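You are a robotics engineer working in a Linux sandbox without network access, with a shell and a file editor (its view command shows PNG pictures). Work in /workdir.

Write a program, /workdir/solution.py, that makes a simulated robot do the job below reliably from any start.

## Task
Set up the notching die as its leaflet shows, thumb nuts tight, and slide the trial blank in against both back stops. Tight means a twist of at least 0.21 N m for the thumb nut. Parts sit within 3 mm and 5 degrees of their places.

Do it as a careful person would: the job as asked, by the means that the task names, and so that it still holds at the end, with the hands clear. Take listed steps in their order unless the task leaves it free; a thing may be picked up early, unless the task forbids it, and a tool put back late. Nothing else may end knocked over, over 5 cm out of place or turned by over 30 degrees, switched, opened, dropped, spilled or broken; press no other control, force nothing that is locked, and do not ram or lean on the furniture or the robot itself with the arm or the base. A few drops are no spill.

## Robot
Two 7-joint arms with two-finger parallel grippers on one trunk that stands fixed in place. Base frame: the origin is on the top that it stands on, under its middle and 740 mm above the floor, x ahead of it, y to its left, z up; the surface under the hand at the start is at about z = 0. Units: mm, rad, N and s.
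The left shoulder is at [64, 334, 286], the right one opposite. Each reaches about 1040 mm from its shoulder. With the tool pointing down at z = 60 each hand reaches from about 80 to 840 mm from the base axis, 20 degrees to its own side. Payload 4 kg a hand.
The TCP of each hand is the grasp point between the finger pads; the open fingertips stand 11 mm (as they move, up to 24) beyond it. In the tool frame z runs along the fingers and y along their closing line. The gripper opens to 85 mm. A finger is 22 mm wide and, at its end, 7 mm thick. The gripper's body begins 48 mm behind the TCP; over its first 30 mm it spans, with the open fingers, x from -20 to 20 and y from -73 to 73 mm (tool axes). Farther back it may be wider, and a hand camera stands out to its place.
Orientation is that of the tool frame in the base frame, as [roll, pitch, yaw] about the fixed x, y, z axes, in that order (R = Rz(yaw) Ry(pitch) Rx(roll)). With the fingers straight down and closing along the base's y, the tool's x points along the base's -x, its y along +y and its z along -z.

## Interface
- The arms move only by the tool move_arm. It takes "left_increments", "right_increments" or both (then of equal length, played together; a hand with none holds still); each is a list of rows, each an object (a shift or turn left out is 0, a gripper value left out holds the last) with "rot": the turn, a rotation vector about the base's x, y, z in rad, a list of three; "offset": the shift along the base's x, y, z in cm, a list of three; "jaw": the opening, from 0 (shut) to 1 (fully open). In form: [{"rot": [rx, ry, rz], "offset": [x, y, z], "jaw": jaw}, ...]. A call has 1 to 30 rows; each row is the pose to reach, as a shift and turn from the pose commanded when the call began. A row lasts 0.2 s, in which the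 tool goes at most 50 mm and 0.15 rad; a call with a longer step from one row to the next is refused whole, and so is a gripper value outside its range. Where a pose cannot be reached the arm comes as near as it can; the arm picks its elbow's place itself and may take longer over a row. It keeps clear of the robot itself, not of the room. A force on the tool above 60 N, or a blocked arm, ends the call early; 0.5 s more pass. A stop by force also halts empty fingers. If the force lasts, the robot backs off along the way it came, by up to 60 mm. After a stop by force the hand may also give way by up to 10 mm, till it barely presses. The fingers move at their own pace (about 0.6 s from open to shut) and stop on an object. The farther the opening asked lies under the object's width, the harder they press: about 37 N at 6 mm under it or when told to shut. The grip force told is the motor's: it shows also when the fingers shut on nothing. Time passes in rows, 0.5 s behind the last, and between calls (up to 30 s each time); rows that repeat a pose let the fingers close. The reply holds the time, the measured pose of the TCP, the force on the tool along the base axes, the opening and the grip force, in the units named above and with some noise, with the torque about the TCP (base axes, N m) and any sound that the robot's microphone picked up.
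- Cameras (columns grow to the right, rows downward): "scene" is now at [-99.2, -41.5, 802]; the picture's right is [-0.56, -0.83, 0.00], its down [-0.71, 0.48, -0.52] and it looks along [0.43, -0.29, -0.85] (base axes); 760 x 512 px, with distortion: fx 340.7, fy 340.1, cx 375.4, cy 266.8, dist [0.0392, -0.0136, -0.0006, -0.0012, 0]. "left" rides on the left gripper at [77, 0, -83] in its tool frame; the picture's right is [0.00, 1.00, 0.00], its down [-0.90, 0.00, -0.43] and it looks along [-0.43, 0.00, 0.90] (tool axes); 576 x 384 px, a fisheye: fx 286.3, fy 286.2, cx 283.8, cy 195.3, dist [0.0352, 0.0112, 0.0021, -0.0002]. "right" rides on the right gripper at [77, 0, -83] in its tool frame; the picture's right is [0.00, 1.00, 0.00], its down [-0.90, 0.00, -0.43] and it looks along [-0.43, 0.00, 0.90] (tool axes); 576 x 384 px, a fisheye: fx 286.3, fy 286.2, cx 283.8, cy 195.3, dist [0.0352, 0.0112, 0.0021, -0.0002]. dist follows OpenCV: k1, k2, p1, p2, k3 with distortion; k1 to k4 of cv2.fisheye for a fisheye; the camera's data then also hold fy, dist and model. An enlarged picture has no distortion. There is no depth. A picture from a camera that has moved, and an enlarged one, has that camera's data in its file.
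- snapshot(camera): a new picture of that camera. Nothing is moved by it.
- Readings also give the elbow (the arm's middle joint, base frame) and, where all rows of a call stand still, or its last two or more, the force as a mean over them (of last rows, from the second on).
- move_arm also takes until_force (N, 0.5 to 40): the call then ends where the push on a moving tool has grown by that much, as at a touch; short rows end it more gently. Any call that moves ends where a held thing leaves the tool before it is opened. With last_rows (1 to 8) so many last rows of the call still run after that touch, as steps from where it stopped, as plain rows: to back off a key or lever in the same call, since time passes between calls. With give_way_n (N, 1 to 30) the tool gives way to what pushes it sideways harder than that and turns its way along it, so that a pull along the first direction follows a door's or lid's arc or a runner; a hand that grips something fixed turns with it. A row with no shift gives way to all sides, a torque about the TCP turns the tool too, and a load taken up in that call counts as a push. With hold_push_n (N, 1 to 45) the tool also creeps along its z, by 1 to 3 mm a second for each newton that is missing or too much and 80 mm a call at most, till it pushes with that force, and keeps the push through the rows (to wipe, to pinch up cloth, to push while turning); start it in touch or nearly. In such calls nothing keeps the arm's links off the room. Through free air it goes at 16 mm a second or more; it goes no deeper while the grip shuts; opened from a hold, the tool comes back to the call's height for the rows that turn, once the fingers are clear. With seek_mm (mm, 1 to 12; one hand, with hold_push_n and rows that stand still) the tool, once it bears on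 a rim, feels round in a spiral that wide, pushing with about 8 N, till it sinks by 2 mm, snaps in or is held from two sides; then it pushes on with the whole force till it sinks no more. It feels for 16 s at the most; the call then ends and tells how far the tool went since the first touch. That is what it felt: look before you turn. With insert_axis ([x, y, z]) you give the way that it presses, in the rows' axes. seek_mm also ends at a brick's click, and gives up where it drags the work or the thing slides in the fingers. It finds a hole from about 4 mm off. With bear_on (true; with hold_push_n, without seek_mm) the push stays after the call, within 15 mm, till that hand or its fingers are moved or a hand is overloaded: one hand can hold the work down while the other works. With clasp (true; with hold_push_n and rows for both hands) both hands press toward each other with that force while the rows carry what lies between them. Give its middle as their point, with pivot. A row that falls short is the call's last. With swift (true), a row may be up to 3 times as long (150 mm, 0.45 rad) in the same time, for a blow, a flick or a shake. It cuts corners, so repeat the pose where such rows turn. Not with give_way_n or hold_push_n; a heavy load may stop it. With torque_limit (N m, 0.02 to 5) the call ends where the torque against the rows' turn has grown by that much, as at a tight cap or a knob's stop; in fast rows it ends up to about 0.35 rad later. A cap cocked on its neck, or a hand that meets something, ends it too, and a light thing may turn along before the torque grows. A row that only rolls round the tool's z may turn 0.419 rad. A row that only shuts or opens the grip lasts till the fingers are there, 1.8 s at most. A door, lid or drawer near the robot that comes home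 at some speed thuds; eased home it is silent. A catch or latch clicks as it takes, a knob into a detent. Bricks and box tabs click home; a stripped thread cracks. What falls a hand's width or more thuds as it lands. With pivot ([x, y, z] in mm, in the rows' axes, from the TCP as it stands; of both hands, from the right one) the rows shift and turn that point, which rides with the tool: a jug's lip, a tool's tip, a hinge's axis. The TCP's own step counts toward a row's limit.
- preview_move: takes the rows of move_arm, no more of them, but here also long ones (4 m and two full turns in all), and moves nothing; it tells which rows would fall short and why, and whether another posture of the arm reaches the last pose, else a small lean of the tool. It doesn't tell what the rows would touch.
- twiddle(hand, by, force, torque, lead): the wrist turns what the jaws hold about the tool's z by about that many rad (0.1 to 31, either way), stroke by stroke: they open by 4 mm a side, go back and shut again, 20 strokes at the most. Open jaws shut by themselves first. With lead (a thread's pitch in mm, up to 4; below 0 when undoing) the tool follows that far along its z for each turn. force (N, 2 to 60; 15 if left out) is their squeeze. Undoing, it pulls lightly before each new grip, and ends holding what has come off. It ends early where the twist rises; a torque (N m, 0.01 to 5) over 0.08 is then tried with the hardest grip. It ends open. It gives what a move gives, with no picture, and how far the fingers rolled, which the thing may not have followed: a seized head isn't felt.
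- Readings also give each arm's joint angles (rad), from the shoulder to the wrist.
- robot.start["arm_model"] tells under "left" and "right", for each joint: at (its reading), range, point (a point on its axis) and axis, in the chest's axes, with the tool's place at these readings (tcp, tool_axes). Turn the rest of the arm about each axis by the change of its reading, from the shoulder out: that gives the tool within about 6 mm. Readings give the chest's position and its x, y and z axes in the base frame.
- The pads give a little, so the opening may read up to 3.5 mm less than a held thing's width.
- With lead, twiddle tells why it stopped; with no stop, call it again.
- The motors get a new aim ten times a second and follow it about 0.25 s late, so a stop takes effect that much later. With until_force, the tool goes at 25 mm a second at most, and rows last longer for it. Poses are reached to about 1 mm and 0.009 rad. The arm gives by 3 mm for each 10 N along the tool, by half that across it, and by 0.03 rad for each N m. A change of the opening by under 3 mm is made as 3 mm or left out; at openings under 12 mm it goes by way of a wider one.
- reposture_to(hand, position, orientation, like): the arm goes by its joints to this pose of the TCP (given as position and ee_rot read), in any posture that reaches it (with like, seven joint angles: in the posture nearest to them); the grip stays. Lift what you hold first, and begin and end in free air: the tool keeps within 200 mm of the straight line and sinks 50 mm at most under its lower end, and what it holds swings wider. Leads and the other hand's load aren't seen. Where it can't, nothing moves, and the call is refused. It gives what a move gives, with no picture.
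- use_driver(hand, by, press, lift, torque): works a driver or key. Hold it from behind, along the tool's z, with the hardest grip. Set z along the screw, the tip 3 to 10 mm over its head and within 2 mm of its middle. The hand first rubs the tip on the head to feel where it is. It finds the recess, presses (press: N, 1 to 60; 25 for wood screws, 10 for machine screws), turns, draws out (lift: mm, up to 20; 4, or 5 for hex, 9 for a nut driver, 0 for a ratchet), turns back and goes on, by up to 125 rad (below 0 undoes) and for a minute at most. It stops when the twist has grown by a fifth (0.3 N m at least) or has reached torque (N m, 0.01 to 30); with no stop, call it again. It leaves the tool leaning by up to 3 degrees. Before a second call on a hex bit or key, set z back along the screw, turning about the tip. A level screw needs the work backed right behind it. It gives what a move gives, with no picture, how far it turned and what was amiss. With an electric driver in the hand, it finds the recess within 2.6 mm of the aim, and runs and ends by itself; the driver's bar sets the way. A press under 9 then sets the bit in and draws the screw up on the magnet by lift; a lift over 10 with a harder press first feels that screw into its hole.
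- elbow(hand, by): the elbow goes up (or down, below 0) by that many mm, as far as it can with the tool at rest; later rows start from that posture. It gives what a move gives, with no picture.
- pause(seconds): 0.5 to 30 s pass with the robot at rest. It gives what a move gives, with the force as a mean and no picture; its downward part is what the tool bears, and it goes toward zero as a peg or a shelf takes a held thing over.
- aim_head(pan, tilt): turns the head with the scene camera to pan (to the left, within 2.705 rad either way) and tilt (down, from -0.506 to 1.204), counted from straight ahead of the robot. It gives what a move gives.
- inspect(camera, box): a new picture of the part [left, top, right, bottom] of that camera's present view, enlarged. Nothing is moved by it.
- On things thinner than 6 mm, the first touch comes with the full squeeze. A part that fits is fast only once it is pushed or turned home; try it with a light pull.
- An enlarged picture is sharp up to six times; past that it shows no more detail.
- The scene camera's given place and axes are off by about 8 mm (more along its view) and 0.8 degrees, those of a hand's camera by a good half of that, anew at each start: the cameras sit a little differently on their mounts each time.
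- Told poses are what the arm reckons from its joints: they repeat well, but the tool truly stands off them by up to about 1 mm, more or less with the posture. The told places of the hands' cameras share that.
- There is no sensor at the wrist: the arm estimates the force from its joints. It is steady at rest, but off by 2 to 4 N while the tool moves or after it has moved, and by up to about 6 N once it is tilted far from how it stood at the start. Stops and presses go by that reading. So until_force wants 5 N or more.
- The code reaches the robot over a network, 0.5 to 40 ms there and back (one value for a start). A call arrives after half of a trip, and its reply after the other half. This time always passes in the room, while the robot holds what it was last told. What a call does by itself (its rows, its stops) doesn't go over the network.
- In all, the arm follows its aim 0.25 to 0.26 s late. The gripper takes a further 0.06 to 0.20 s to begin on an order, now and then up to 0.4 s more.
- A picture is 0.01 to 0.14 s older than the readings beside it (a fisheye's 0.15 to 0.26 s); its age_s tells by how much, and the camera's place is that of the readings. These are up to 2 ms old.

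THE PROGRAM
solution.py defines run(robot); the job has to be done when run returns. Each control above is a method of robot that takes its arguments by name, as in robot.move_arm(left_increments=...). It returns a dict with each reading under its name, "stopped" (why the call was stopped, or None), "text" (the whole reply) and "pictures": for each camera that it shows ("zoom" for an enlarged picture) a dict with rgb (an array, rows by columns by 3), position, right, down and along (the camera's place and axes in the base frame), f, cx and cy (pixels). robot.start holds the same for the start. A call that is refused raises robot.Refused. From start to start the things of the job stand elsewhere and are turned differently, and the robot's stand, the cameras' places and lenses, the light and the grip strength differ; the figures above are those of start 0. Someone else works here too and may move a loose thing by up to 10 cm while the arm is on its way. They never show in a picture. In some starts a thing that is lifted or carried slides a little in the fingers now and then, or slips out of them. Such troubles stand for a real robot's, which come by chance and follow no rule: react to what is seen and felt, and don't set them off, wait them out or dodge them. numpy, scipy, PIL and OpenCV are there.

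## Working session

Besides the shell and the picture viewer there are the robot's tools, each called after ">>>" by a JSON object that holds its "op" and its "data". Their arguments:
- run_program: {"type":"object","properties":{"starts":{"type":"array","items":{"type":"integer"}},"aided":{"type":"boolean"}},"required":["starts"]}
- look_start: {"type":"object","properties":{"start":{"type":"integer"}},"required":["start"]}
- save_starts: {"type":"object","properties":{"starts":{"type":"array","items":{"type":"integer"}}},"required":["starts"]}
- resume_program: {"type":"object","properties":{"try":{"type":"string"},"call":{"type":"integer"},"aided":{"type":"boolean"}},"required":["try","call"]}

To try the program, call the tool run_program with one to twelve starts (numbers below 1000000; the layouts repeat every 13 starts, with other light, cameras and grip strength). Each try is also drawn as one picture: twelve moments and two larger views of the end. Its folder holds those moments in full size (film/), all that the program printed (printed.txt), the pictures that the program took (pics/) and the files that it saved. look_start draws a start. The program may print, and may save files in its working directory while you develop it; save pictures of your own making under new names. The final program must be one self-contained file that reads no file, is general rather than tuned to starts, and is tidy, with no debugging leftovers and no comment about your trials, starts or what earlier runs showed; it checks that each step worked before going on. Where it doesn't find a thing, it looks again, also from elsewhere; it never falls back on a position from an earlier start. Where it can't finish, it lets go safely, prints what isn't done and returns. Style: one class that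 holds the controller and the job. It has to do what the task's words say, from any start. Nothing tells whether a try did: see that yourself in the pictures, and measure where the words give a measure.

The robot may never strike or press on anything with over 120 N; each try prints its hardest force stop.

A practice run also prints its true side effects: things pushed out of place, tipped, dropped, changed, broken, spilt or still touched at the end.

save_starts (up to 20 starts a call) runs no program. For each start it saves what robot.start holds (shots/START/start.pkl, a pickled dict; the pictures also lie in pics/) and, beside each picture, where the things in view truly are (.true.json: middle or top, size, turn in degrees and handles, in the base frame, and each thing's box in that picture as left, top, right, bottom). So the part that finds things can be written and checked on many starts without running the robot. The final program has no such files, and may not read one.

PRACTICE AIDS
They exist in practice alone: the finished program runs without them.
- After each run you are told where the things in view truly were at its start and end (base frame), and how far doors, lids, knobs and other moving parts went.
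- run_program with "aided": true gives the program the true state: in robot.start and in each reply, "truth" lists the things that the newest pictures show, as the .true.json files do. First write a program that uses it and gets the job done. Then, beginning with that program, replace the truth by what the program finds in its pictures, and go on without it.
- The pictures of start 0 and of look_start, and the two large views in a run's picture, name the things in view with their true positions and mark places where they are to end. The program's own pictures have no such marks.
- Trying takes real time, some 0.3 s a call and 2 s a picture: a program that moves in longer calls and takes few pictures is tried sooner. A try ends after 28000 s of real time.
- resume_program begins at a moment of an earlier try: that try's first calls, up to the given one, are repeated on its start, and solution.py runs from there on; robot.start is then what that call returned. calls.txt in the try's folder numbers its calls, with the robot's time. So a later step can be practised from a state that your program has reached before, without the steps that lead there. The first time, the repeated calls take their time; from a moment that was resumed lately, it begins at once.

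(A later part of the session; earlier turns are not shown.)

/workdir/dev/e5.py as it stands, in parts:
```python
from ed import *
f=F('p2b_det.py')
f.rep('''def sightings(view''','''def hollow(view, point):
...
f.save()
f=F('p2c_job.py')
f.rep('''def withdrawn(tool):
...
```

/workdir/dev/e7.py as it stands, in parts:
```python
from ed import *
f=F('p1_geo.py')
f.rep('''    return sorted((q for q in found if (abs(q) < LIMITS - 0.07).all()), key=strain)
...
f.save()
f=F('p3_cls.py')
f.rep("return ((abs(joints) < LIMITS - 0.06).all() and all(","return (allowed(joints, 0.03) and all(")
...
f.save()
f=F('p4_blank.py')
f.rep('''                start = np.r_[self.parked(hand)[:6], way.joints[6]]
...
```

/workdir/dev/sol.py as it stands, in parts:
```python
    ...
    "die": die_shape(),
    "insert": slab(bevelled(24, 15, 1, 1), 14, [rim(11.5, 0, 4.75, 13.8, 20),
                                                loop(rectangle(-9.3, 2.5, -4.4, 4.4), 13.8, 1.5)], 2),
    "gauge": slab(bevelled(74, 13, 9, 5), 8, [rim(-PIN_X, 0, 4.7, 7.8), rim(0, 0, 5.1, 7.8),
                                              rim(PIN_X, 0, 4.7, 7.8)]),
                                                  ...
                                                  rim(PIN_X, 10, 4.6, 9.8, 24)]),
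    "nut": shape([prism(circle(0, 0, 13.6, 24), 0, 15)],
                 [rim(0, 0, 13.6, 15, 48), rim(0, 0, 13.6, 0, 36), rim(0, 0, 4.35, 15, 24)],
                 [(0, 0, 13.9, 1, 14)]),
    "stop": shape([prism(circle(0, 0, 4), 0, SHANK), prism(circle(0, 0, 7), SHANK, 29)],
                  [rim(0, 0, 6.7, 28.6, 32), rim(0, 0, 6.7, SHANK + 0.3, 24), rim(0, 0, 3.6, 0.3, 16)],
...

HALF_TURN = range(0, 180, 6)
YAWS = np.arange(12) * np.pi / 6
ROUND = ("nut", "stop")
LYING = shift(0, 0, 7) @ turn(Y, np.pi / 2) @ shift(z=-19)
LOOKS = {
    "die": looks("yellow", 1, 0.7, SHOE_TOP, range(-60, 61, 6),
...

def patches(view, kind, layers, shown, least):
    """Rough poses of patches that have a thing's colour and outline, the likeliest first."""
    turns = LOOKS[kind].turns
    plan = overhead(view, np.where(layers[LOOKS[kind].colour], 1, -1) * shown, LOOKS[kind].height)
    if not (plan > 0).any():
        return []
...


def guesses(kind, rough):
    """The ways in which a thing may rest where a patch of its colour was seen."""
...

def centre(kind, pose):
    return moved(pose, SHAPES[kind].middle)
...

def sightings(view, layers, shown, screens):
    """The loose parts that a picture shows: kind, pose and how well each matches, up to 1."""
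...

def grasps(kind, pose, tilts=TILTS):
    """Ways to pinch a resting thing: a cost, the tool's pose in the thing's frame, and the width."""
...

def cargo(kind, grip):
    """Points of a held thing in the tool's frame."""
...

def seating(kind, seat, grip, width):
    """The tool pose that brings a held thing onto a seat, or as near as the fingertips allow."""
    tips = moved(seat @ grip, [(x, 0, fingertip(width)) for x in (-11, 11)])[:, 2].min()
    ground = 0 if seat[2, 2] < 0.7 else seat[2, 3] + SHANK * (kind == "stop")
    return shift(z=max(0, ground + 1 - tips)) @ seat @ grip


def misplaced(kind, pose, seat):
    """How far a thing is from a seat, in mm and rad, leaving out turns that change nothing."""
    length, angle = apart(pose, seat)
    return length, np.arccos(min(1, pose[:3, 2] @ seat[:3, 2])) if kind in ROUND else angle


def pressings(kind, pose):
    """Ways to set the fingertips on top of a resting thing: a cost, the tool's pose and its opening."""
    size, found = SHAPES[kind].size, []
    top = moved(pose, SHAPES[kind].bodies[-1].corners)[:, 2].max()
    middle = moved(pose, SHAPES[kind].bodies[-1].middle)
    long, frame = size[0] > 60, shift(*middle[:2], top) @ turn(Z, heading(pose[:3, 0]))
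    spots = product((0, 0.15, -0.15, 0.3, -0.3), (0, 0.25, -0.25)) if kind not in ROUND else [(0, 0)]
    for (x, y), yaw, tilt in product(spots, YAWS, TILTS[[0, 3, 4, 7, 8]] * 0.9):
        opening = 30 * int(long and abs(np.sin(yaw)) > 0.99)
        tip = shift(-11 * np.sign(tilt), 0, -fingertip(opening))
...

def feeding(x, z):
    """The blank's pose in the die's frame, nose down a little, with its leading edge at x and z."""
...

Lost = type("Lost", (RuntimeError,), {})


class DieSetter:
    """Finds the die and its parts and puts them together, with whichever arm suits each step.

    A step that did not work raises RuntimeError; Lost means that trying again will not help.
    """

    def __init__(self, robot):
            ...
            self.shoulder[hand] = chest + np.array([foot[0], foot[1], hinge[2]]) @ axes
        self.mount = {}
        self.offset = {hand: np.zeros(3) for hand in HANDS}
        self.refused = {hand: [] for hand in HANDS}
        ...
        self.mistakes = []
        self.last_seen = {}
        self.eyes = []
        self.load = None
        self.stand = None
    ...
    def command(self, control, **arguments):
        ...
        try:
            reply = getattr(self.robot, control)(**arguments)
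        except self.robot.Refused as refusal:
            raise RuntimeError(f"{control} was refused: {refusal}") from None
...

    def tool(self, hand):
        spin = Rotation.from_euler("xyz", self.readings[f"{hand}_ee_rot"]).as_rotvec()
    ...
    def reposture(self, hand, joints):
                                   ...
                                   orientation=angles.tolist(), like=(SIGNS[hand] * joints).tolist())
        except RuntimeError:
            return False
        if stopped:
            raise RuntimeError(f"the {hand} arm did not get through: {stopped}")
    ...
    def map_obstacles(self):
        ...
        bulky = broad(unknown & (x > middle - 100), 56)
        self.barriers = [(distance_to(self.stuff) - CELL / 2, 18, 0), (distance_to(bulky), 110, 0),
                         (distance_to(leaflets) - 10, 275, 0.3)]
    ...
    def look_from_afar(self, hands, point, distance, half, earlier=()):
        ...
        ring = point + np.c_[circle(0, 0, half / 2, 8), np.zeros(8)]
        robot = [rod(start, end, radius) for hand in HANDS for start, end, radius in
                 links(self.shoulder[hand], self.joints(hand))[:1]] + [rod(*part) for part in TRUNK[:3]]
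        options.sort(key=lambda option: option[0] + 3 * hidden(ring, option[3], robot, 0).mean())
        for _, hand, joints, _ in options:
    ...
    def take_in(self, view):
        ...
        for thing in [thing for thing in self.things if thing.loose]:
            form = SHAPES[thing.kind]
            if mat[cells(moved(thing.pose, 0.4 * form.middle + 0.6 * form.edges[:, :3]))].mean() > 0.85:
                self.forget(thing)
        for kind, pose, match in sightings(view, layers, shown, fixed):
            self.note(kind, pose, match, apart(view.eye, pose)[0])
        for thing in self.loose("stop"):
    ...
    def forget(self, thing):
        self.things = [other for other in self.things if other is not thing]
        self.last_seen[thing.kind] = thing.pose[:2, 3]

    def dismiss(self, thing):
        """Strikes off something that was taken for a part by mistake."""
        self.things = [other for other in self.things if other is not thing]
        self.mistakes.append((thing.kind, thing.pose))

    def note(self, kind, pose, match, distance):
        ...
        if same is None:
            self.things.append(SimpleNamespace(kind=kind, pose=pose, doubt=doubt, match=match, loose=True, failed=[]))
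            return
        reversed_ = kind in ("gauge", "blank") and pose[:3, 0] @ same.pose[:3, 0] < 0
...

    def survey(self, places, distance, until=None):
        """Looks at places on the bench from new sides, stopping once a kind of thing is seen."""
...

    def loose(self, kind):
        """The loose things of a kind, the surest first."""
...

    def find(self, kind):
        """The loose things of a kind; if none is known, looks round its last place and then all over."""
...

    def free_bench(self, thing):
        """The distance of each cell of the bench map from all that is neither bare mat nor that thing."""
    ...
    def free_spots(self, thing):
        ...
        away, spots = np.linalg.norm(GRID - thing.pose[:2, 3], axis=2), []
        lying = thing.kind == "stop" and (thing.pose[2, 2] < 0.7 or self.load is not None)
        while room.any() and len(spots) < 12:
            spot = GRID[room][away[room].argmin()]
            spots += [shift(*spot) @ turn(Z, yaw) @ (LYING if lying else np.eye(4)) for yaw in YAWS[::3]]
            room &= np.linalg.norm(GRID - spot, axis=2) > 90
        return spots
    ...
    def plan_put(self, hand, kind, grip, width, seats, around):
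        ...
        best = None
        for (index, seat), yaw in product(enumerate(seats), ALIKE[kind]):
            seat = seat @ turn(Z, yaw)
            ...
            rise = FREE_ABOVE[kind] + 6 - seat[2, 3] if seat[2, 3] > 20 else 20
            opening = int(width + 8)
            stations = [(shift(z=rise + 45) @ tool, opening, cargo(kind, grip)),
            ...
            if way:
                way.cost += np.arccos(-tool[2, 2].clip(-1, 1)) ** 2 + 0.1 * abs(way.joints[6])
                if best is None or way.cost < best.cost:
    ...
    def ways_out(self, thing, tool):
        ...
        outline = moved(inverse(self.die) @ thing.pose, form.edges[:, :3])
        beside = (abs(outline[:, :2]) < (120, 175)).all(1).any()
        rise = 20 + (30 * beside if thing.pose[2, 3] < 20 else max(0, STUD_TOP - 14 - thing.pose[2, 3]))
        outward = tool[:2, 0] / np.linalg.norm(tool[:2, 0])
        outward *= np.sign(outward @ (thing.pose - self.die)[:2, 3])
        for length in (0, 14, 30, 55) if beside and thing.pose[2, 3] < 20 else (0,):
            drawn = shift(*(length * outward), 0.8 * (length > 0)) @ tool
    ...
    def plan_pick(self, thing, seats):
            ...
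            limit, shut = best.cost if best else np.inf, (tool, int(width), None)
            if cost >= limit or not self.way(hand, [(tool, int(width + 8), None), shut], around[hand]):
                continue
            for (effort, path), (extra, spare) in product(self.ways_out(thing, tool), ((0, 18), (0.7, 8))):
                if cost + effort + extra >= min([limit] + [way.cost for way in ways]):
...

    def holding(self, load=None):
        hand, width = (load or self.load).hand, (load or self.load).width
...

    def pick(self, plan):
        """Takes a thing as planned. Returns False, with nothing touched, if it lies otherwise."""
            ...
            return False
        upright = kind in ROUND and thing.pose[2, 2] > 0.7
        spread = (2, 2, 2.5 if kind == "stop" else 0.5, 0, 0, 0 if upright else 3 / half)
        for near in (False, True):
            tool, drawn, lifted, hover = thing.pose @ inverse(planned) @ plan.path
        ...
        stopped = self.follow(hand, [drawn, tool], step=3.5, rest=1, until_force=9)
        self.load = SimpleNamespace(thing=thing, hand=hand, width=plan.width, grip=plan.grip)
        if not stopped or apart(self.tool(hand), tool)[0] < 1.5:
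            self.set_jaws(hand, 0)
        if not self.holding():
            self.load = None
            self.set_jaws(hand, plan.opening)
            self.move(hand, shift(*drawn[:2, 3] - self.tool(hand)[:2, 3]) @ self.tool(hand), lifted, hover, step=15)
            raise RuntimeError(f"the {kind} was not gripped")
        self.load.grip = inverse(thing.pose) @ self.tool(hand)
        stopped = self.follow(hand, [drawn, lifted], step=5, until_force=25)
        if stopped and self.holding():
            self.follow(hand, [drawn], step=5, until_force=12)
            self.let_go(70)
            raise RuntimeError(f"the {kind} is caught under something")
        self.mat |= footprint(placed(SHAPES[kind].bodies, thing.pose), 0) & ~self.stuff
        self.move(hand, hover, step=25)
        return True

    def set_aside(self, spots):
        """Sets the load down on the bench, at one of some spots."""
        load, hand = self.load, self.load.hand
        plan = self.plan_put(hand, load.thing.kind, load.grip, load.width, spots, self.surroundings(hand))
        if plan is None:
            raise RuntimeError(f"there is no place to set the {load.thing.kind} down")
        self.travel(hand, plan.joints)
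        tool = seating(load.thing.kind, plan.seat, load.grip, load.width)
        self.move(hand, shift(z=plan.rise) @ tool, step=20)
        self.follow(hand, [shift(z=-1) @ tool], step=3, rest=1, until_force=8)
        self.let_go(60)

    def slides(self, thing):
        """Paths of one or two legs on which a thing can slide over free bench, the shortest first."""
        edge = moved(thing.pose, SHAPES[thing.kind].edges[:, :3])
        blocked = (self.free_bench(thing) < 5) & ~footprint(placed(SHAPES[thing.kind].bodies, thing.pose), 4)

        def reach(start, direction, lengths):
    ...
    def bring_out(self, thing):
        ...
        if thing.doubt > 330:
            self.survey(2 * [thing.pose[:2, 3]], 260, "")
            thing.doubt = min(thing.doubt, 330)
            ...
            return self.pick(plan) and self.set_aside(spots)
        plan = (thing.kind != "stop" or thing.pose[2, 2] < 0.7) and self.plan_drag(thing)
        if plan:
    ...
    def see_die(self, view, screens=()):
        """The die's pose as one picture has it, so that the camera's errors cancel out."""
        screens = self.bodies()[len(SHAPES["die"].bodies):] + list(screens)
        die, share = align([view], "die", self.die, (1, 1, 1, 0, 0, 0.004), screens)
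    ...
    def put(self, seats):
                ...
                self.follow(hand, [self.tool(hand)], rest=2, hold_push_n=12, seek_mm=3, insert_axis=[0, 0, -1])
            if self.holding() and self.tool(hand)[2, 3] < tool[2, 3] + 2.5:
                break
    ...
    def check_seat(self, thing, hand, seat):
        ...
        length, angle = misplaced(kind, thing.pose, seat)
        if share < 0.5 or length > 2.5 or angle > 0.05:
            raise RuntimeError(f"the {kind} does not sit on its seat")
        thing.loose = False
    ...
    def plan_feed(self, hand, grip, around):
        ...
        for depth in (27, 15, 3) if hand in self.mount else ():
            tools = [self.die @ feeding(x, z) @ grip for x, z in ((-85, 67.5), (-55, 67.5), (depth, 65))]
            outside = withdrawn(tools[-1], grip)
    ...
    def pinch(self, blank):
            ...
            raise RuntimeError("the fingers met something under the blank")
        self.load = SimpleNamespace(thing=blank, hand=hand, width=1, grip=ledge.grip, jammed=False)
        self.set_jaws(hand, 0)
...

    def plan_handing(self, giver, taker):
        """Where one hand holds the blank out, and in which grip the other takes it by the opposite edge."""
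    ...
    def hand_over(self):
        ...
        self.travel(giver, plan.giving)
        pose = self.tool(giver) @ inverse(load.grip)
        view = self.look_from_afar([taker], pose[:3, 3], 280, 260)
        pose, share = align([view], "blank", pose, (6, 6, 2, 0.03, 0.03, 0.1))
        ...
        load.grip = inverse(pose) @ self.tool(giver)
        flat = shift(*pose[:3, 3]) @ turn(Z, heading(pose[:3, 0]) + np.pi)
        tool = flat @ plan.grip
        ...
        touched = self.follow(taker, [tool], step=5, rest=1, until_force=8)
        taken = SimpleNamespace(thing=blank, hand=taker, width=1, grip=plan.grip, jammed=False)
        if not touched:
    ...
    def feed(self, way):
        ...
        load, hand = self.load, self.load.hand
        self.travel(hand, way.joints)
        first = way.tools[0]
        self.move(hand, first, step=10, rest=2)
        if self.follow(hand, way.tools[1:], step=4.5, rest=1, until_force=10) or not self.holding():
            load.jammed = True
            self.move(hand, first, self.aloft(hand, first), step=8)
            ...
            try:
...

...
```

```bash
cd /workdir/dev; mkdir -p bak19 && cp p*.py bak19/ && cat > e8.py <<'E'
from ed import F
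F('p1_geo.py').rep('''    "insert": slab(bevelled(24, 15, 1, 1), 14, [rim(11.5, 0, 4.75, 13.8, 20),
                                                loop(rectangle(-9.3, 2.5, -4.4, 4.4), 13.8, 1.5)], 2),
''','''    "insert": slab(bevelled(24, 15, 1, 1), 14, [rim(11.5, 0, 4.75, z, 20) for z in (0.2, 13.8)]
                   + [loop(rectangle(-9.3, 2.5, -4.4, 4.4), z, 1.5) for z in (0.2, 13.8)], 2),
''').rep('''    "nut": shape([prism(circle(0, 0, 13.6, 24), 0, 15)],
                 [rim(0, 0, 13.6, 15, 48), rim(0, 0, 13.6, 0, 36), rim(0, 0, 4.35, 15, 24)],
                 [(0, 0, 13.9, 1, 14)]),
''','''    "nut": shape([prism(circle(0, 0, 9.7), 0, 5), prism(circle(0, 0, 13.6, 24), 5, 15)],
                 [rim(0, 0, 13.6, 15, 48), rim(0, 0, 13.6, 5, 48), rim(0, 0, 9.4, 0.2, 32),
                  rim(0, 0, 4.35, 15, 24), rim(0, 0, 4.35, 0, 24)],
                 [(0, 0, 13.9, 6, 14), (0, 0, 9.7, 1, 4)]),
''').save()

f=F('p2b_det.py')
f.rep('''HALF_TURN = range''','''def grounded(kind, spin):
    """The pose in which a part that is turned so rests on the bench, with its main body over the origin."""
    bodies = placed(SHAPES[kind].bodies, spin)
    return shift(*-bodies[-1].middle[:2], -min(body.corners[:, 2].min() for body in bodies)) @ spin


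HALF_TURN = range''')
f.rep('''LYING = shift(0, 0, 7) @ turn(Y, np.pi / 2) @ shift(z=-19)
''','''TUMBLED = {kind: [grounded(kind, turn(Y, angle)) for angle in (np.pi / 2, np.pi)] for kind in ROUND}
TUMBLED["insert"] = [grounded("insert", turn(X, np.pi / 2))]
''')
f.rep('''def patches(view, kind, layers, shown, least):
    """Rough poses of patches that have a thing's colour and outline, the likeliest first."""
    turns = LOOKS[kind].turns
    plan = overhead(view, np.where(layers[LOOKS[kind].colour], 1, -1) * shown, LOOKS[kind].height)
''','''def patches(view, kind, layers, shown, least, raised=0):
    """Rough poses of patches that have a thing's colour and outline, the likeliest first."""
    turns = LOOKS[kind].turns
    plan = overhead(view, np.where(layers[LOOKS[kind].colour], 1, -1) * shown, LOOKS[kind].height + raised)
''')
f.between('def guesses(','def centre(','''def guesses(kind, rough, fallen):
    """The ways in which a thing may rest where a patch of its colour was seen."""
    if kind == "blank":
        rough = rough @ turn(Z, np.pi * (rough[0, 0] < 0))
        return [rough @ shift(z=SHAPES["stand"].size[2])] + [rough] * fallen
    ends = (0, np.pi) if kind in ("insert", "stripper") else (0,)
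    poses = [rough @ turn(Z, yaw) for yaw in ends] + [rough @ shift(z=HOLDER_FLOOR)] * (kind == "stop")
    for rest in TUMBLED.get(kind, [])[:None if fallen else kind == "stop"]:
        yaws = YAWS[::2] if kind in ROUND and lying(rest) else ends
        poses += [rough @ turn(Z, yaw) @ rest for yaw in yaws]
    return poses


def lying(pose):
    return abs(pose[2, 2]) < 0.7


def slack(kind, pose):
    """How far the turn of a thing may be from a guess at it."""
    return 0.3 * lying(pose) if kind in ROUND else 4 / SHAPES[kind].size.max()


def relief(bodies):
    """The height of some bodies over each cell of the bench map."""
    return np.max([footprint([body], 0) * body.corners[:, 2].max() for body in bodies], axis=0)


def draped(kind, pose, heights):
    """A resting pose, lifted and tipped so that the thing lies on a relief."""
    middle = centre(kind, pose)[:2]
    edge = moved(pose, SHAPES[kind].edges[:, :3])[:, :2] - middle
    spots = np.vstack([share * edge for share in (1, 0.75, 0.5, 0.25)])
    hull = solid(np.r_[np.c_[spots, heights[cells(middle + spots)]], np.c_[spots, np.full(len(spots), -1)]])
    *normal, offset = max(hull.planes[hull.planes[:, 2] > 0.1], key=lambda plane: plane[3] / plane[2])
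    tip = np.cross(Z, normal) / np.sinc(np.arccos(min(1, normal[2])) / np.pi)
    return shift(*middle, -offset / normal[2]) @ turn(tip) @ shift(*-middle) @ pose


''')
f.rep('''ROUND = ("nut", "stop")
''','''ROUND = ("nut", "stop")
HOLDER_FLOOR, HOLDER_TOP = 5.0, 18.0
''')
f.between('def sightings(',None,'''def sightings(view, layers, shown, screens, fallen):
    """The loose parts that a picture shows: kind, pose and how well each matches, up to 1."""
    found = []
    for kind in list(LOOKS)[1:]:
        for rough in patches(view, kind, layers, shown, 0.55):
            poses = guesses(kind, rough, kind in fallen)
            if likeness(view, kind, poses[0], layers, shown)[2] < 0.4:
                continue
            fits = [align([view], kind, pose, (3, 3, 0, 0, 0, slack(kind, pose)), screens) for pose in poses]
            pose, share = max(fits, key=lambda fit: fit[1])
            within, beside, _ = likeness(view, kind, pose, layers, shown)
            match = share * min(1, within / LOOKS[kind].filled) * (1 - 1.5 * beside)
            if match > LOOKS[kind].least:
                found.append((kind, pose, match))
    kept = []
    for kind, pose, match in sorted(found, key=lambda sighting: -sighting[2]):
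        if not any(overlap(kind, pose, *other[:2]) for other in kept):
            kept.append((kind, pose, match))
    return kept
''').save()

f=F('p2c_job.py')
f.between('def grasps(','def cargo(','''def footing(kind, pose):
    """A frame in the middle of a thing's main body: z is square to the side that it rests on, x lies along it."""
    axes = pose[:3, :3].T
    up = abs(axes[:, 2]).argmax()
    x, z = axes[int(up == 0)], axes[up] * np.sign(axes[up, 2])
    if kind in ROUND and lying(pose):
        x, z = axes[2], Z - axes[2] * axes[2, 2]
    frame = shift(*moved(pose, SHAPES[kind].bodies[-1].middle))
    frame[:3, :3] = np.transpose([x, np.cross(z, x), z]) / (1, np.linalg.norm(z), np.linalg.norm(z))
    return frame


def holds(kind, pose, size):
    """Where the fingers may close on a thing: a cost, a turn and a shift in its footing, and the width."""
    if kind in ROUND and lying(pose):
        return [(0, angle, 3.7 * np.cos(angle) * (kind == "stop"), size[1]) for angle in (0, np.pi)]
    if kind in ROUND:
        aside = product(np.r_[YAWS, YAWS + np.pi / 12], (6, -6) if pose[2, 2] > 0 else ())
        return [(0, angle, 0, size[1]) for angle in YAWS] + [(0.9, angle, x, size[1]) for angle, x in aside]
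    offsets = (0, 10, -10) if kind == "insert" else (0, 14, -14, 28, -28, 42, -42)
    lengthwise = [(1, side * np.pi / 2, 0, size[0]) for side in (1, -1) if size[0] < 60]
    return [(abs(x) / 20, angle, x, size[1]) for x in offsets for angle in (0, np.pi)] + lengthwise


def grasps(kind, pose, tilts=TILTS):
    """Ways to pinch a resting thing: a cost, the tool's pose in the thing's frame, and the width.

    A tumbled thing is taken slantwise, with the pads short of the side that it is to rest on next.
    """
    frame, found = footing(kind, pose), []
    corners = [body.corners for body in placed(SHAPES[kind].bodies, inverse(frame) @ pose)]
    whole, size = np.vstack(corners), np.ptp(corners[-1], axis=0)
    low = max(whole[:, 2].min() + TIP_GAP, -size[2] / 2 - 1)
    if kind == "stop" and pose[2, 2] > 0.7:
        low = max(-size[2] / 2, HOLDER_TOP + 0.4 - frame[2, 3]) + TIP_GAP
    tumbled = pose[2, 2] < (-0.7 if kind == "stop" else 0.7)
    for (cost, angle, x, width), tilt in product(holds(kind, pose, size), tilts):
        facing = turn(Y, tilt) @ DOWN
        pad = moved(facing, list(product(np.linspace(-11, 11, 23), [0], fingertip(width) - np.arange(38))))
        height, ahead = low - pad[:, 2].min(), -np.sign(tilt)
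        x -= pad[pad[:, 2] + height < size[2] / 2, 0].mean()
        if tumbled and abs(tilt) > 0.6:
            reach = (ahead * whole @ turn(Z, angle)[:3, 0]).max()
            x = ahead * (reach - TIP_GAP - (ahead * pad[:, 0]).max())
        grip = inverse(pose) @ frame @ turn(Z, angle) @ shift(x, 0, height) @ facing
        found.append((cost + 2 * tilt ** 2, grip, width))
    return sorted(found, key=lambda grasp: grasp[0])


''')
f.between('def seating(','def misplaced(','''def seating(kind, seat, grip, width):
    """The tool pose that brings a held thing onto a seat, or as near as the fingertips allow."""
    tips = moved(seat @ grip, [(x, 0, fingertip(width)) for x in (-11, 11)])[:, 2].min()
    ground = seat[2, 3] + SHANK * (kind == "stop") if on_die(seat) else 0
    return shift(z=max(0, ground + 1 - tips)) @ seat @ grip


def on_die(seat):
    return seat[2, 3] > SHOE_TOP - 5


def placings(kind, grip, width, seats):
    """The number and pose of each seat on which a held thing can be set from above, and the tool's pose there."""
    for (index, seat), yaw in product(enumerate(seats), ALIKE[kind]):
        seat = seat @ turn(Z, yaw)
        if seat[2] @ grip[:, 2] < -0.5:
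            tool = seating(kind, seat, grip, width)
            if tool[2, 3] - seat[2] @ grip[:, 3] < (7 if kind == "stop" and on_die(seat) else 1.5):
                yield index, seat, tool


''')
f.rep('''def feeding(x, z):''','''def sagging(grip):
    """A grip on the blank as it is once the blank's weight has tipped it between the pads."""
    pads = moved(grip, PAD).mean(0)
    return shift(*pads) @ turn(np.cross(Z, pads), 1.6e-4) @ shift(*-pads) @ grip


def feeding(x, z):''').save()

f=F('p3_cls.py')
f.rep('''
Lost = type("Lost", (RuntimeError,), {})
''','').rep('''    A step that did not work raises RuntimeError; Lost means that trying again will not help.
''','''    A step that did not work raises RuntimeError and is tried again; LookupError ends the job.
''').rep('''        self.mount = {}
''','''        self.mishaps = (RuntimeError, robot.Refused)
        self.mount = {}
''').rep('''        self.last_seen = {}
''','''        self.last_seen = {}
        self.fallen = set()
''').between('''        try:
            reply = getattr''','''    def tool(''','''        self.readings.update(getattr(self.robot, control)(**arguments))
        stopped = self.readings["stopped"]
        if self.load and ("left the tool" in (stopped or "") or not self.holding(self.load)):
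            raise RuntimeError(f"the {self.load.thing.kind} slipped")
        return stopped

''').rep('''        except RuntimeError:
            return False
''','''        except self.robot.Refused:
            return False
''').rep('(distance_to(self.stuff) - CELL / 2, 18, 0)','(distance_to(self.stuff) - CELL / 2, HOLDER_TOP, 0)')
f.rep('''        robot = [rod(start, end, radius) for hand in HANDS for start, end, radius in
                 links(self.shoulder[hand], self.joints(hand))[:1]] + [rod(*part) for part in TRUNK[:3]]
''','''        robot = [rod(*link) for hand in HANDS for link in
                 links(self.shoulder[hand], self.joints(hand))[:4 if self.carries(hand) else 1]]
        robot += [rod(*part) for part in TRUNK[:3]]
''')
f.rep('''            form = SHAPES[thing.kind]
            if mat[cells(moved(thing.pose, 0.4 * form.middle + 0.6 * form.edges[:, :3]))].mean() > 0.85:
                self.forget(thing)
        for kind, pose, match in sightings(view, layers, shown, fixed):
''','''            form, eye = SHAPES[thing.kind], view.eye[:3, 3]
            rays = moved(thing.pose, 0.4 * form.middle + 0.6 * form.edges[:, :3]) - eye
            if mat[cells(eye - rays * eye[2] / np.minimum(rays[:, 2:], -1))].mean() > 0.85:
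                self.forget(thing)
        for kind, pose, match in sightings(view, layers, shown, fixed, self.fallen):
''')
f.rep('''        self.last_seen[thing.kind] = thing.pose[:2, 3]
''','''        self.last_seen[thing.kind] = thing.pose[:2, 3]

    def lose(self, thing):
        """Notes that a thing has fallen, and may now lie anyhow."""
        self.forget(thing)
        self.fallen.add(thing.kind)
''')
f.between('    def survey(','    def loose(','''    def survey(self, places, distance, kind=None, wanted=99):
        """Looks at places on the bench, from new sides if a kind is sought, till enough of it is known."""
        views = []
        for x, y in places:
            if len(self.loose(kind)) < wanted:
                earlier = self.eyes if kind else ()
                views.append(self.look_from_afar(list(self.mount), np.array([x, y, 0]), distance, 300, earlier))
                self.eyes.append(views[-1].eye)
                self.take_in(views[-1])
        return views

    def seek(self, kind, views):
        """Lists a fallen part that leans on something or lies on top of it, if several pictures agree on it."""
        bodies, colour = self.bodies(), LOOKS[kind].colour
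        painted = [(body, "yellow" if body.middle[2] < SHOE_TOP else "pale") for body in bodies[:DIE_BODIES]]
        painted += [(body, LOOKS[thing.kind].colour) for thing in self.things if thing.kind in LOOKS
                    for body in placed(SHAPES[thing.kind].bodies, thing.pose)]
        reliefs, poses = [relief([body for body in bodies if body.reach > least]) for least in (0, 25)], []
        for view in views:
            shown, alike = ~silhouette(view, view.screens, 4), False
            for body, paint in sorted(painted, key=lambda item: item[0].middle[2]):
                alike = np.where(silhouette(view, [body], 2 * (paint == colour)), paint == colour, alike)
            layers = colours(view, shown)
            for raised in (0, 25, 50, 75):
                for rough in patches(view, kind, layers, shown & ~alike, 0.35, raised - 40 * (kind == "blank"))[:3]:
                    for guess, heights in product(guesses(kind, rough, True), reliefs):
                        pose = draped(kind, guess, heights)
                        if abs(pose[2, 3] - guess[2, 3] - raised) < 22 and all(
                                sum(np.divide(apart(pose, other), (6, 0.15))) > 1 for other in poses):
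                            poses.append(pose)
        fits = [align(views, kind, pose, (4, 4, 2, 0.05, 0.05, 2 * slack(kind, pose)), bodies) for pose in poses]
        fits = [(pose, share) for pose, share in fits if share > 0.7 and all(
            np.linalg.norm(centre(kind, pose) - centre(kind, thing.pose)) > 10
            for thing in self.things if thing.kind == kind)]
        if fits:
            pose, share = max(fits, key=lambda fit: fit[1])
            self.things.append(loose_thing(kind, pose, share, 200))

''')
f.rep('''            self.things.append(SimpleNamespace(kind=kind, pose=pose, doubt=doubt, match=match, loose=True, failed=[]))
''','''            self.things.append(loose_thing(kind, pose, match, doubt))
''').rep('''

class DieSetter:''','''DIE_BODIES = len(SHAPES["die"].bodies)


def loose_thing(kind, pose, match, doubt):
    """A part as it was sighted; failed lists the tool poses in which it was tried before."""
    return SimpleNamespace(kind=kind, pose=pose, match=match, doubt=doubt, loose=True, failed=[])


class DieSetter:''').rep('self.bodies()[len(SHAPES["die"].bodies):]','self.bodies()[DIE_BODIES:]')
f.between('    def find(self','    def free_bench(','''    def find(self, kind, wanted=1):
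        """The loose things of a kind. Looks round the place where one went missing, and all over if none is known."""
        if kind in self.last_seen:
            self.search(kind, self.last_seen.pop(kind), min(wanted, len(self.loose(kind)) + 1))
        for places, distance in ((PLACES, 400), (0.6 * PLACES, 330), (1.4 * PLACES, 400), (0.8 * PLACES[::-1], 330)):
            self.survey(self.die[:2, 3] + places, distance, kind, 1)
            if not self.loose(kind):
                self.mistakes.clear()
                self.search(kind, self.die[:2, 3], 1)
        if not self.loose(kind):
            raise LookupError(f"no {kind} was found")
        return self.loose(kind)

    def search(self, kind, place, wanted):
        views = self.survey(3 * [place], 340, kind, wanted)
        if len(self.loose(kind)) < wanted and kind in self.fallen:
            self.seek(kind, views)

''')
f.rep('''        lying = thing.kind == "stop" and (thing.pose[2, 2] < 0.7 or self.load is not None)
''','''        rests = [np.eye(4)] + TUMBLED.get(thing.kind, [])
''').rep('''        while room.any() and len(spots) < 12:''','''        while room.any() and len(spots) < 12 * len(rests):''')
f.rep('''            spots += [shift(*spot) @ turn(Z, yaw) @ (LYING if lying else np.eye(4)) for yaw in YAWS[::3]]
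''','''            spots += [shift(*spot) @ turn(Z, yaw) @ rest for yaw, rest in product(YAWS[::3], rests)]
''')
f.between('''        for (index, seat), yaw in product(enumerate(seats), ALIKE[kind]):''','''            opening = int(width + 8)''','''        for index, seat, tool in placings(kind, grip, width, seats):
            cost = np.arccos(-tool[2, 2].clip(-1, 1)) ** 2 + 3 * (1 - seat[2, 2])
            if best and cost > best.cost:
                continue
            rise = FREE_ABOVE[kind] + 6 - seat[2, 3] if on_die(seat) else 20
''').rep('''                way.cost += np.arccos(-tool[2, 2].clip(-1, 1)) ** 2 + 0.1 * abs(way.joints[6])''','''                way.cost += cost + 0.1 * abs(way.joints[6])''')
f.rep('''        beside = (abs(outline[:, :2]) < (120, 175)).all(1).any()
        rise = 20 + (30 * beside if thing.pose[2, 3] < 20 else max(0, STUD_TOP - 14 - thing.pose[2, 3]))
''','''        beside, low = (abs(outline[:, :2]) < (120, 175)).all(1).any(), outline[:, 2].min()
        rise = 20 + (30 * beside if low < 20 else max(0, STUD_TOP - 14 - low))
''').rep('if beside and thing.pose[2, 3] < 20 else','if beside and low < 20 else')
f.rep('''            if cost >= limit or not self.way(hand, [(tool, int(width + 8), None), shut], around[hand]):
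                continue
''','''            if cost >= limit or not next(placings(kind, grip, width, seats), None):
                continue
            if not self.way(hand, [(tool, int(width + 8), None), shut], around[hand]):
                continue
''')
f.between('    def holding(','    def pick(','''    def holding(self, load):
        opening, force = self.readings[f"{load.hand}_opening"], self.readings[f"{load.hand}_grasp_force"]
        return max(0.35, load.width - 4.5) < opening < load.width + 2.5 and force > 10

''')
f.rep('''        upright = kind in ROUND and thing.pose[2, 2] > 0.7
        spread = (2, 2, 2.5 if kind == "stop" else 0.5, 0, 0, 0 if upright else 3 / half)
''','''        spread = (2, 2, 2.5 if kind == "stop" else 0.5, 0, 0, 0 if kind in ROUND and not lying(planned) else 3 / half)
''')
f.between('''        self.load = SimpleNamespace(thing=thing, hand=hand, width=plan.width''','''            self.follow(hand, [drawn], step=5, until_force=12)''','''        if not stopped or apart(self.tool(hand), tool)[0] < 1.5:
            self.set_jaws(hand, 0)
        load = SimpleNamespace(thing=thing, hand=hand, width=plan.width, grip=inverse(thing.pose) @ self.tool(hand))
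        if not self.holding(load):
            self.set_jaws(hand, plan.opening)
            self.move(hand, shift(*drawn[:2, 3] - self.tool(hand)[:2, 3]) @ self.tool(hand), lifted, hover, step=15)
            raise RuntimeError(f"the {kind} was not gripped")
        self.load = load
        if self.follow(hand, [drawn, lifted], step=5, until_force=25):
''')
f.rep('''            self.survey(2 * [thing.pose[:2, 3]], 260, "")''','''            self.survey(2 * [thing.pose[:2, 3]], 260, thing.kind)''')
f.rep('''        plan = (thing.kind != "stop" or thing.pose[2, 2] < 0.7) and self.plan_drag(thing)''','''        plan = (thing.kind != "stop" or lying(thing.pose)) and self.plan_drag(thing)''')
f.rep('if self.holding() and self.tool(hand)[2, 3] < tool[2, 3] + 2.5:','if self.tool(hand)[2, 3] < tool[2, 3] + 2.5:')
f.rep('''        if share < 0.5 or length > 2.5 or angle > 0.05:
            raise''','''        if share < 0.6:
            self.lose(thing)
        if share < 0.6 or length > 2.5 or angle > 0.05:
            raise''')
f.save()

f=F('p4_blank.py')
f.rep('''            tools = [self.die @ feeding(x, z) @ grip for x, z''','''            tools = [self.die @ feeding(x, z) @ sagging(grip) for x, z''')
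f.between('''        self.load = SimpleNamespace(thing=blank, hand=hand, width=1, grip=ledge.grip''','''    def plan_handing(''','''        self.set_jaws(hand, 0)
        load = SimpleNamespace(thing=blank, hand=hand, width=1, grip=ledge.grip, jams=0)
        if not self.holding(load):
            self.set_jaws(hand, ledge.opening)
            self.move(hand, outside, step=8)
            raise RuntimeError("the blank was not gripped")
        self.load = load
        self.move(hand, shift(z=15) @ ledge.tool, self.aloft(hand, ledge.tool), step=8, rest=2)
        self.mat |= footprint(placed(SHAPES["blank"].bodies, blank.pose), 0) & ~self.stuff

    def see_held_blank(self, point):
        """Measures with the other hand's camera how the blank sits in the fingers; returns its pose."""
        load, eyes = self.load, []
        tool = self.tool(load.hand)
        pads, expected = tool @ shift(*PAD.mean(0)), tool @ inverse(load.grip)
        for _ in range(3):
            view = self.look_from_afar([HANDS[load.hand == "left"]], point, 320, 280, eyes)
            eyes.append(view.eye)
            screens = self.bodies()[DIE_BODIES:] + placed(SHAPES["blank"].bodies, expected)
            die, share = align([view], "die", self.die, (6, 6, 7, 0.01, 0.01, 0.01), screens)
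            if share > 0.8:
                view.eye = self.die @ inverse(die) @ view.eye
            fits = [align([view], "blank", pads @ turn(Y, angle) @ inverse(pads) @ expected,
                          (8, 3, 8, 0.01, 0.1, 0.01), frame=pads) for angle in (0, 0.1, -0.1, 0.35, -0.35, 0.6, -0.6)]
            pose, share = max(fits, key=lambda fit: fit[1])
            if share > 0.8:
                grip = from_behind(inverse(pose) @ tool)
                tip = moved(grip, (0, 0, fingertip(1)))
                load.grip = level(*tip[:2], 0, heading(grip[:3, 2]), np.sign(grip[2, 1]) * np.pi / 2)
                return tool @ inverse(load.grip)
        raise RuntimeError("the blank is not seen in the fingers")

''')
f.between('''        pose = self.tool(giver) @ inverse(load.grip)
        view = self.look_from_afar([taker]''','''        flat = shift(''','''        planned = self.tool(giver) @ inverse(load.grip)
        pose = self.see_held_blank(planned[:3, 3])
        if max(np.divide(apart(pose, planned), (25, 0.2))) > 1:
            return
''').rep('grip=plan.grip, jammed=False)','grip=plan.grip, jams=0)')
f.between('''        self.travel(hand, way.joints)
        first = way.tools[0]''','''            self.move(hand, first, self.aloft(hand, first), step=8)''','''        self.travel(hand, way.joints)
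        self.see_held_blank(moved(self.die, (-90, 0, STUD_TOP)))
        way = self.plan_feed(hand, load.grip, self.surroundings(hand))
        if way is None:
            return
        self.travel(hand, way.joints)
        first = way.tools[0]
        self.move(hand, first, step=10, rest=2)
        if self.follow(hand, way.tools[1:], step=4.5, rest=1, until_force=10):
            load.jams += 1
''')
f.rep('''            way = not self.load.jammed and self.plan_feed(self.load.hand, self.load.grip, self.surroundings(self.load.hand))
            self.feed(way) if way else self.hand_over()
            return False
''','''            hand = self.load.hand
            way = self.load.jams < 2 and self.plan_feed(hand, self.load.grip, self.surroundings(hand))
            if way:
                self.feed(way)
            else:
                self.hand_over()
            return False
''')
f.rep('things = self.find(kind)[:len(seats)]','things = self.find(kind, len(seats))[:len(seats)]')
f.between('''        hand, load = self.active, self.load
        if load and not self.holding():''','''        if hand and self.tool(hand)''','''        hand, load, self.load = self.active, self.load, None
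        self.command("pause", seconds=1)
        if load and self.holding(load):
            self.load = load
        elif load:
            load.thing.pose = self.tool(load.hand) @ inverse(load.grip)
            self.lose(load.thing)
''')
f.rep('''        mishaps = 0
''','''        failures = 0
''').between('''            except RuntimeError as mishap:''','''                    raise
''','''            except self.mishaps as mishap:
                failures += 1
                with suppress(*self.mishaps):
                    self.recover()
                if failures == TRIES:
''').rep('except RuntimeError as reason:','except (*self.mishaps, LookupError) as reason:').rep('''            with suppress(RuntimeError):
                self.give_up()
        with suppress(RuntimeError):''','''            with suppress(*self.mishaps):
                self.give_up()
        with suppress(*self.mishaps):''').save()
E
python3 e8.py && python3 build.py && grep -n "LYING\|identify\|holding()\|Lost\|jammed" sol.py; python3 -m pyflakes sol.py 2>/dev/null | head; python3 -c "import sol"
```

```text
2117 lines
```

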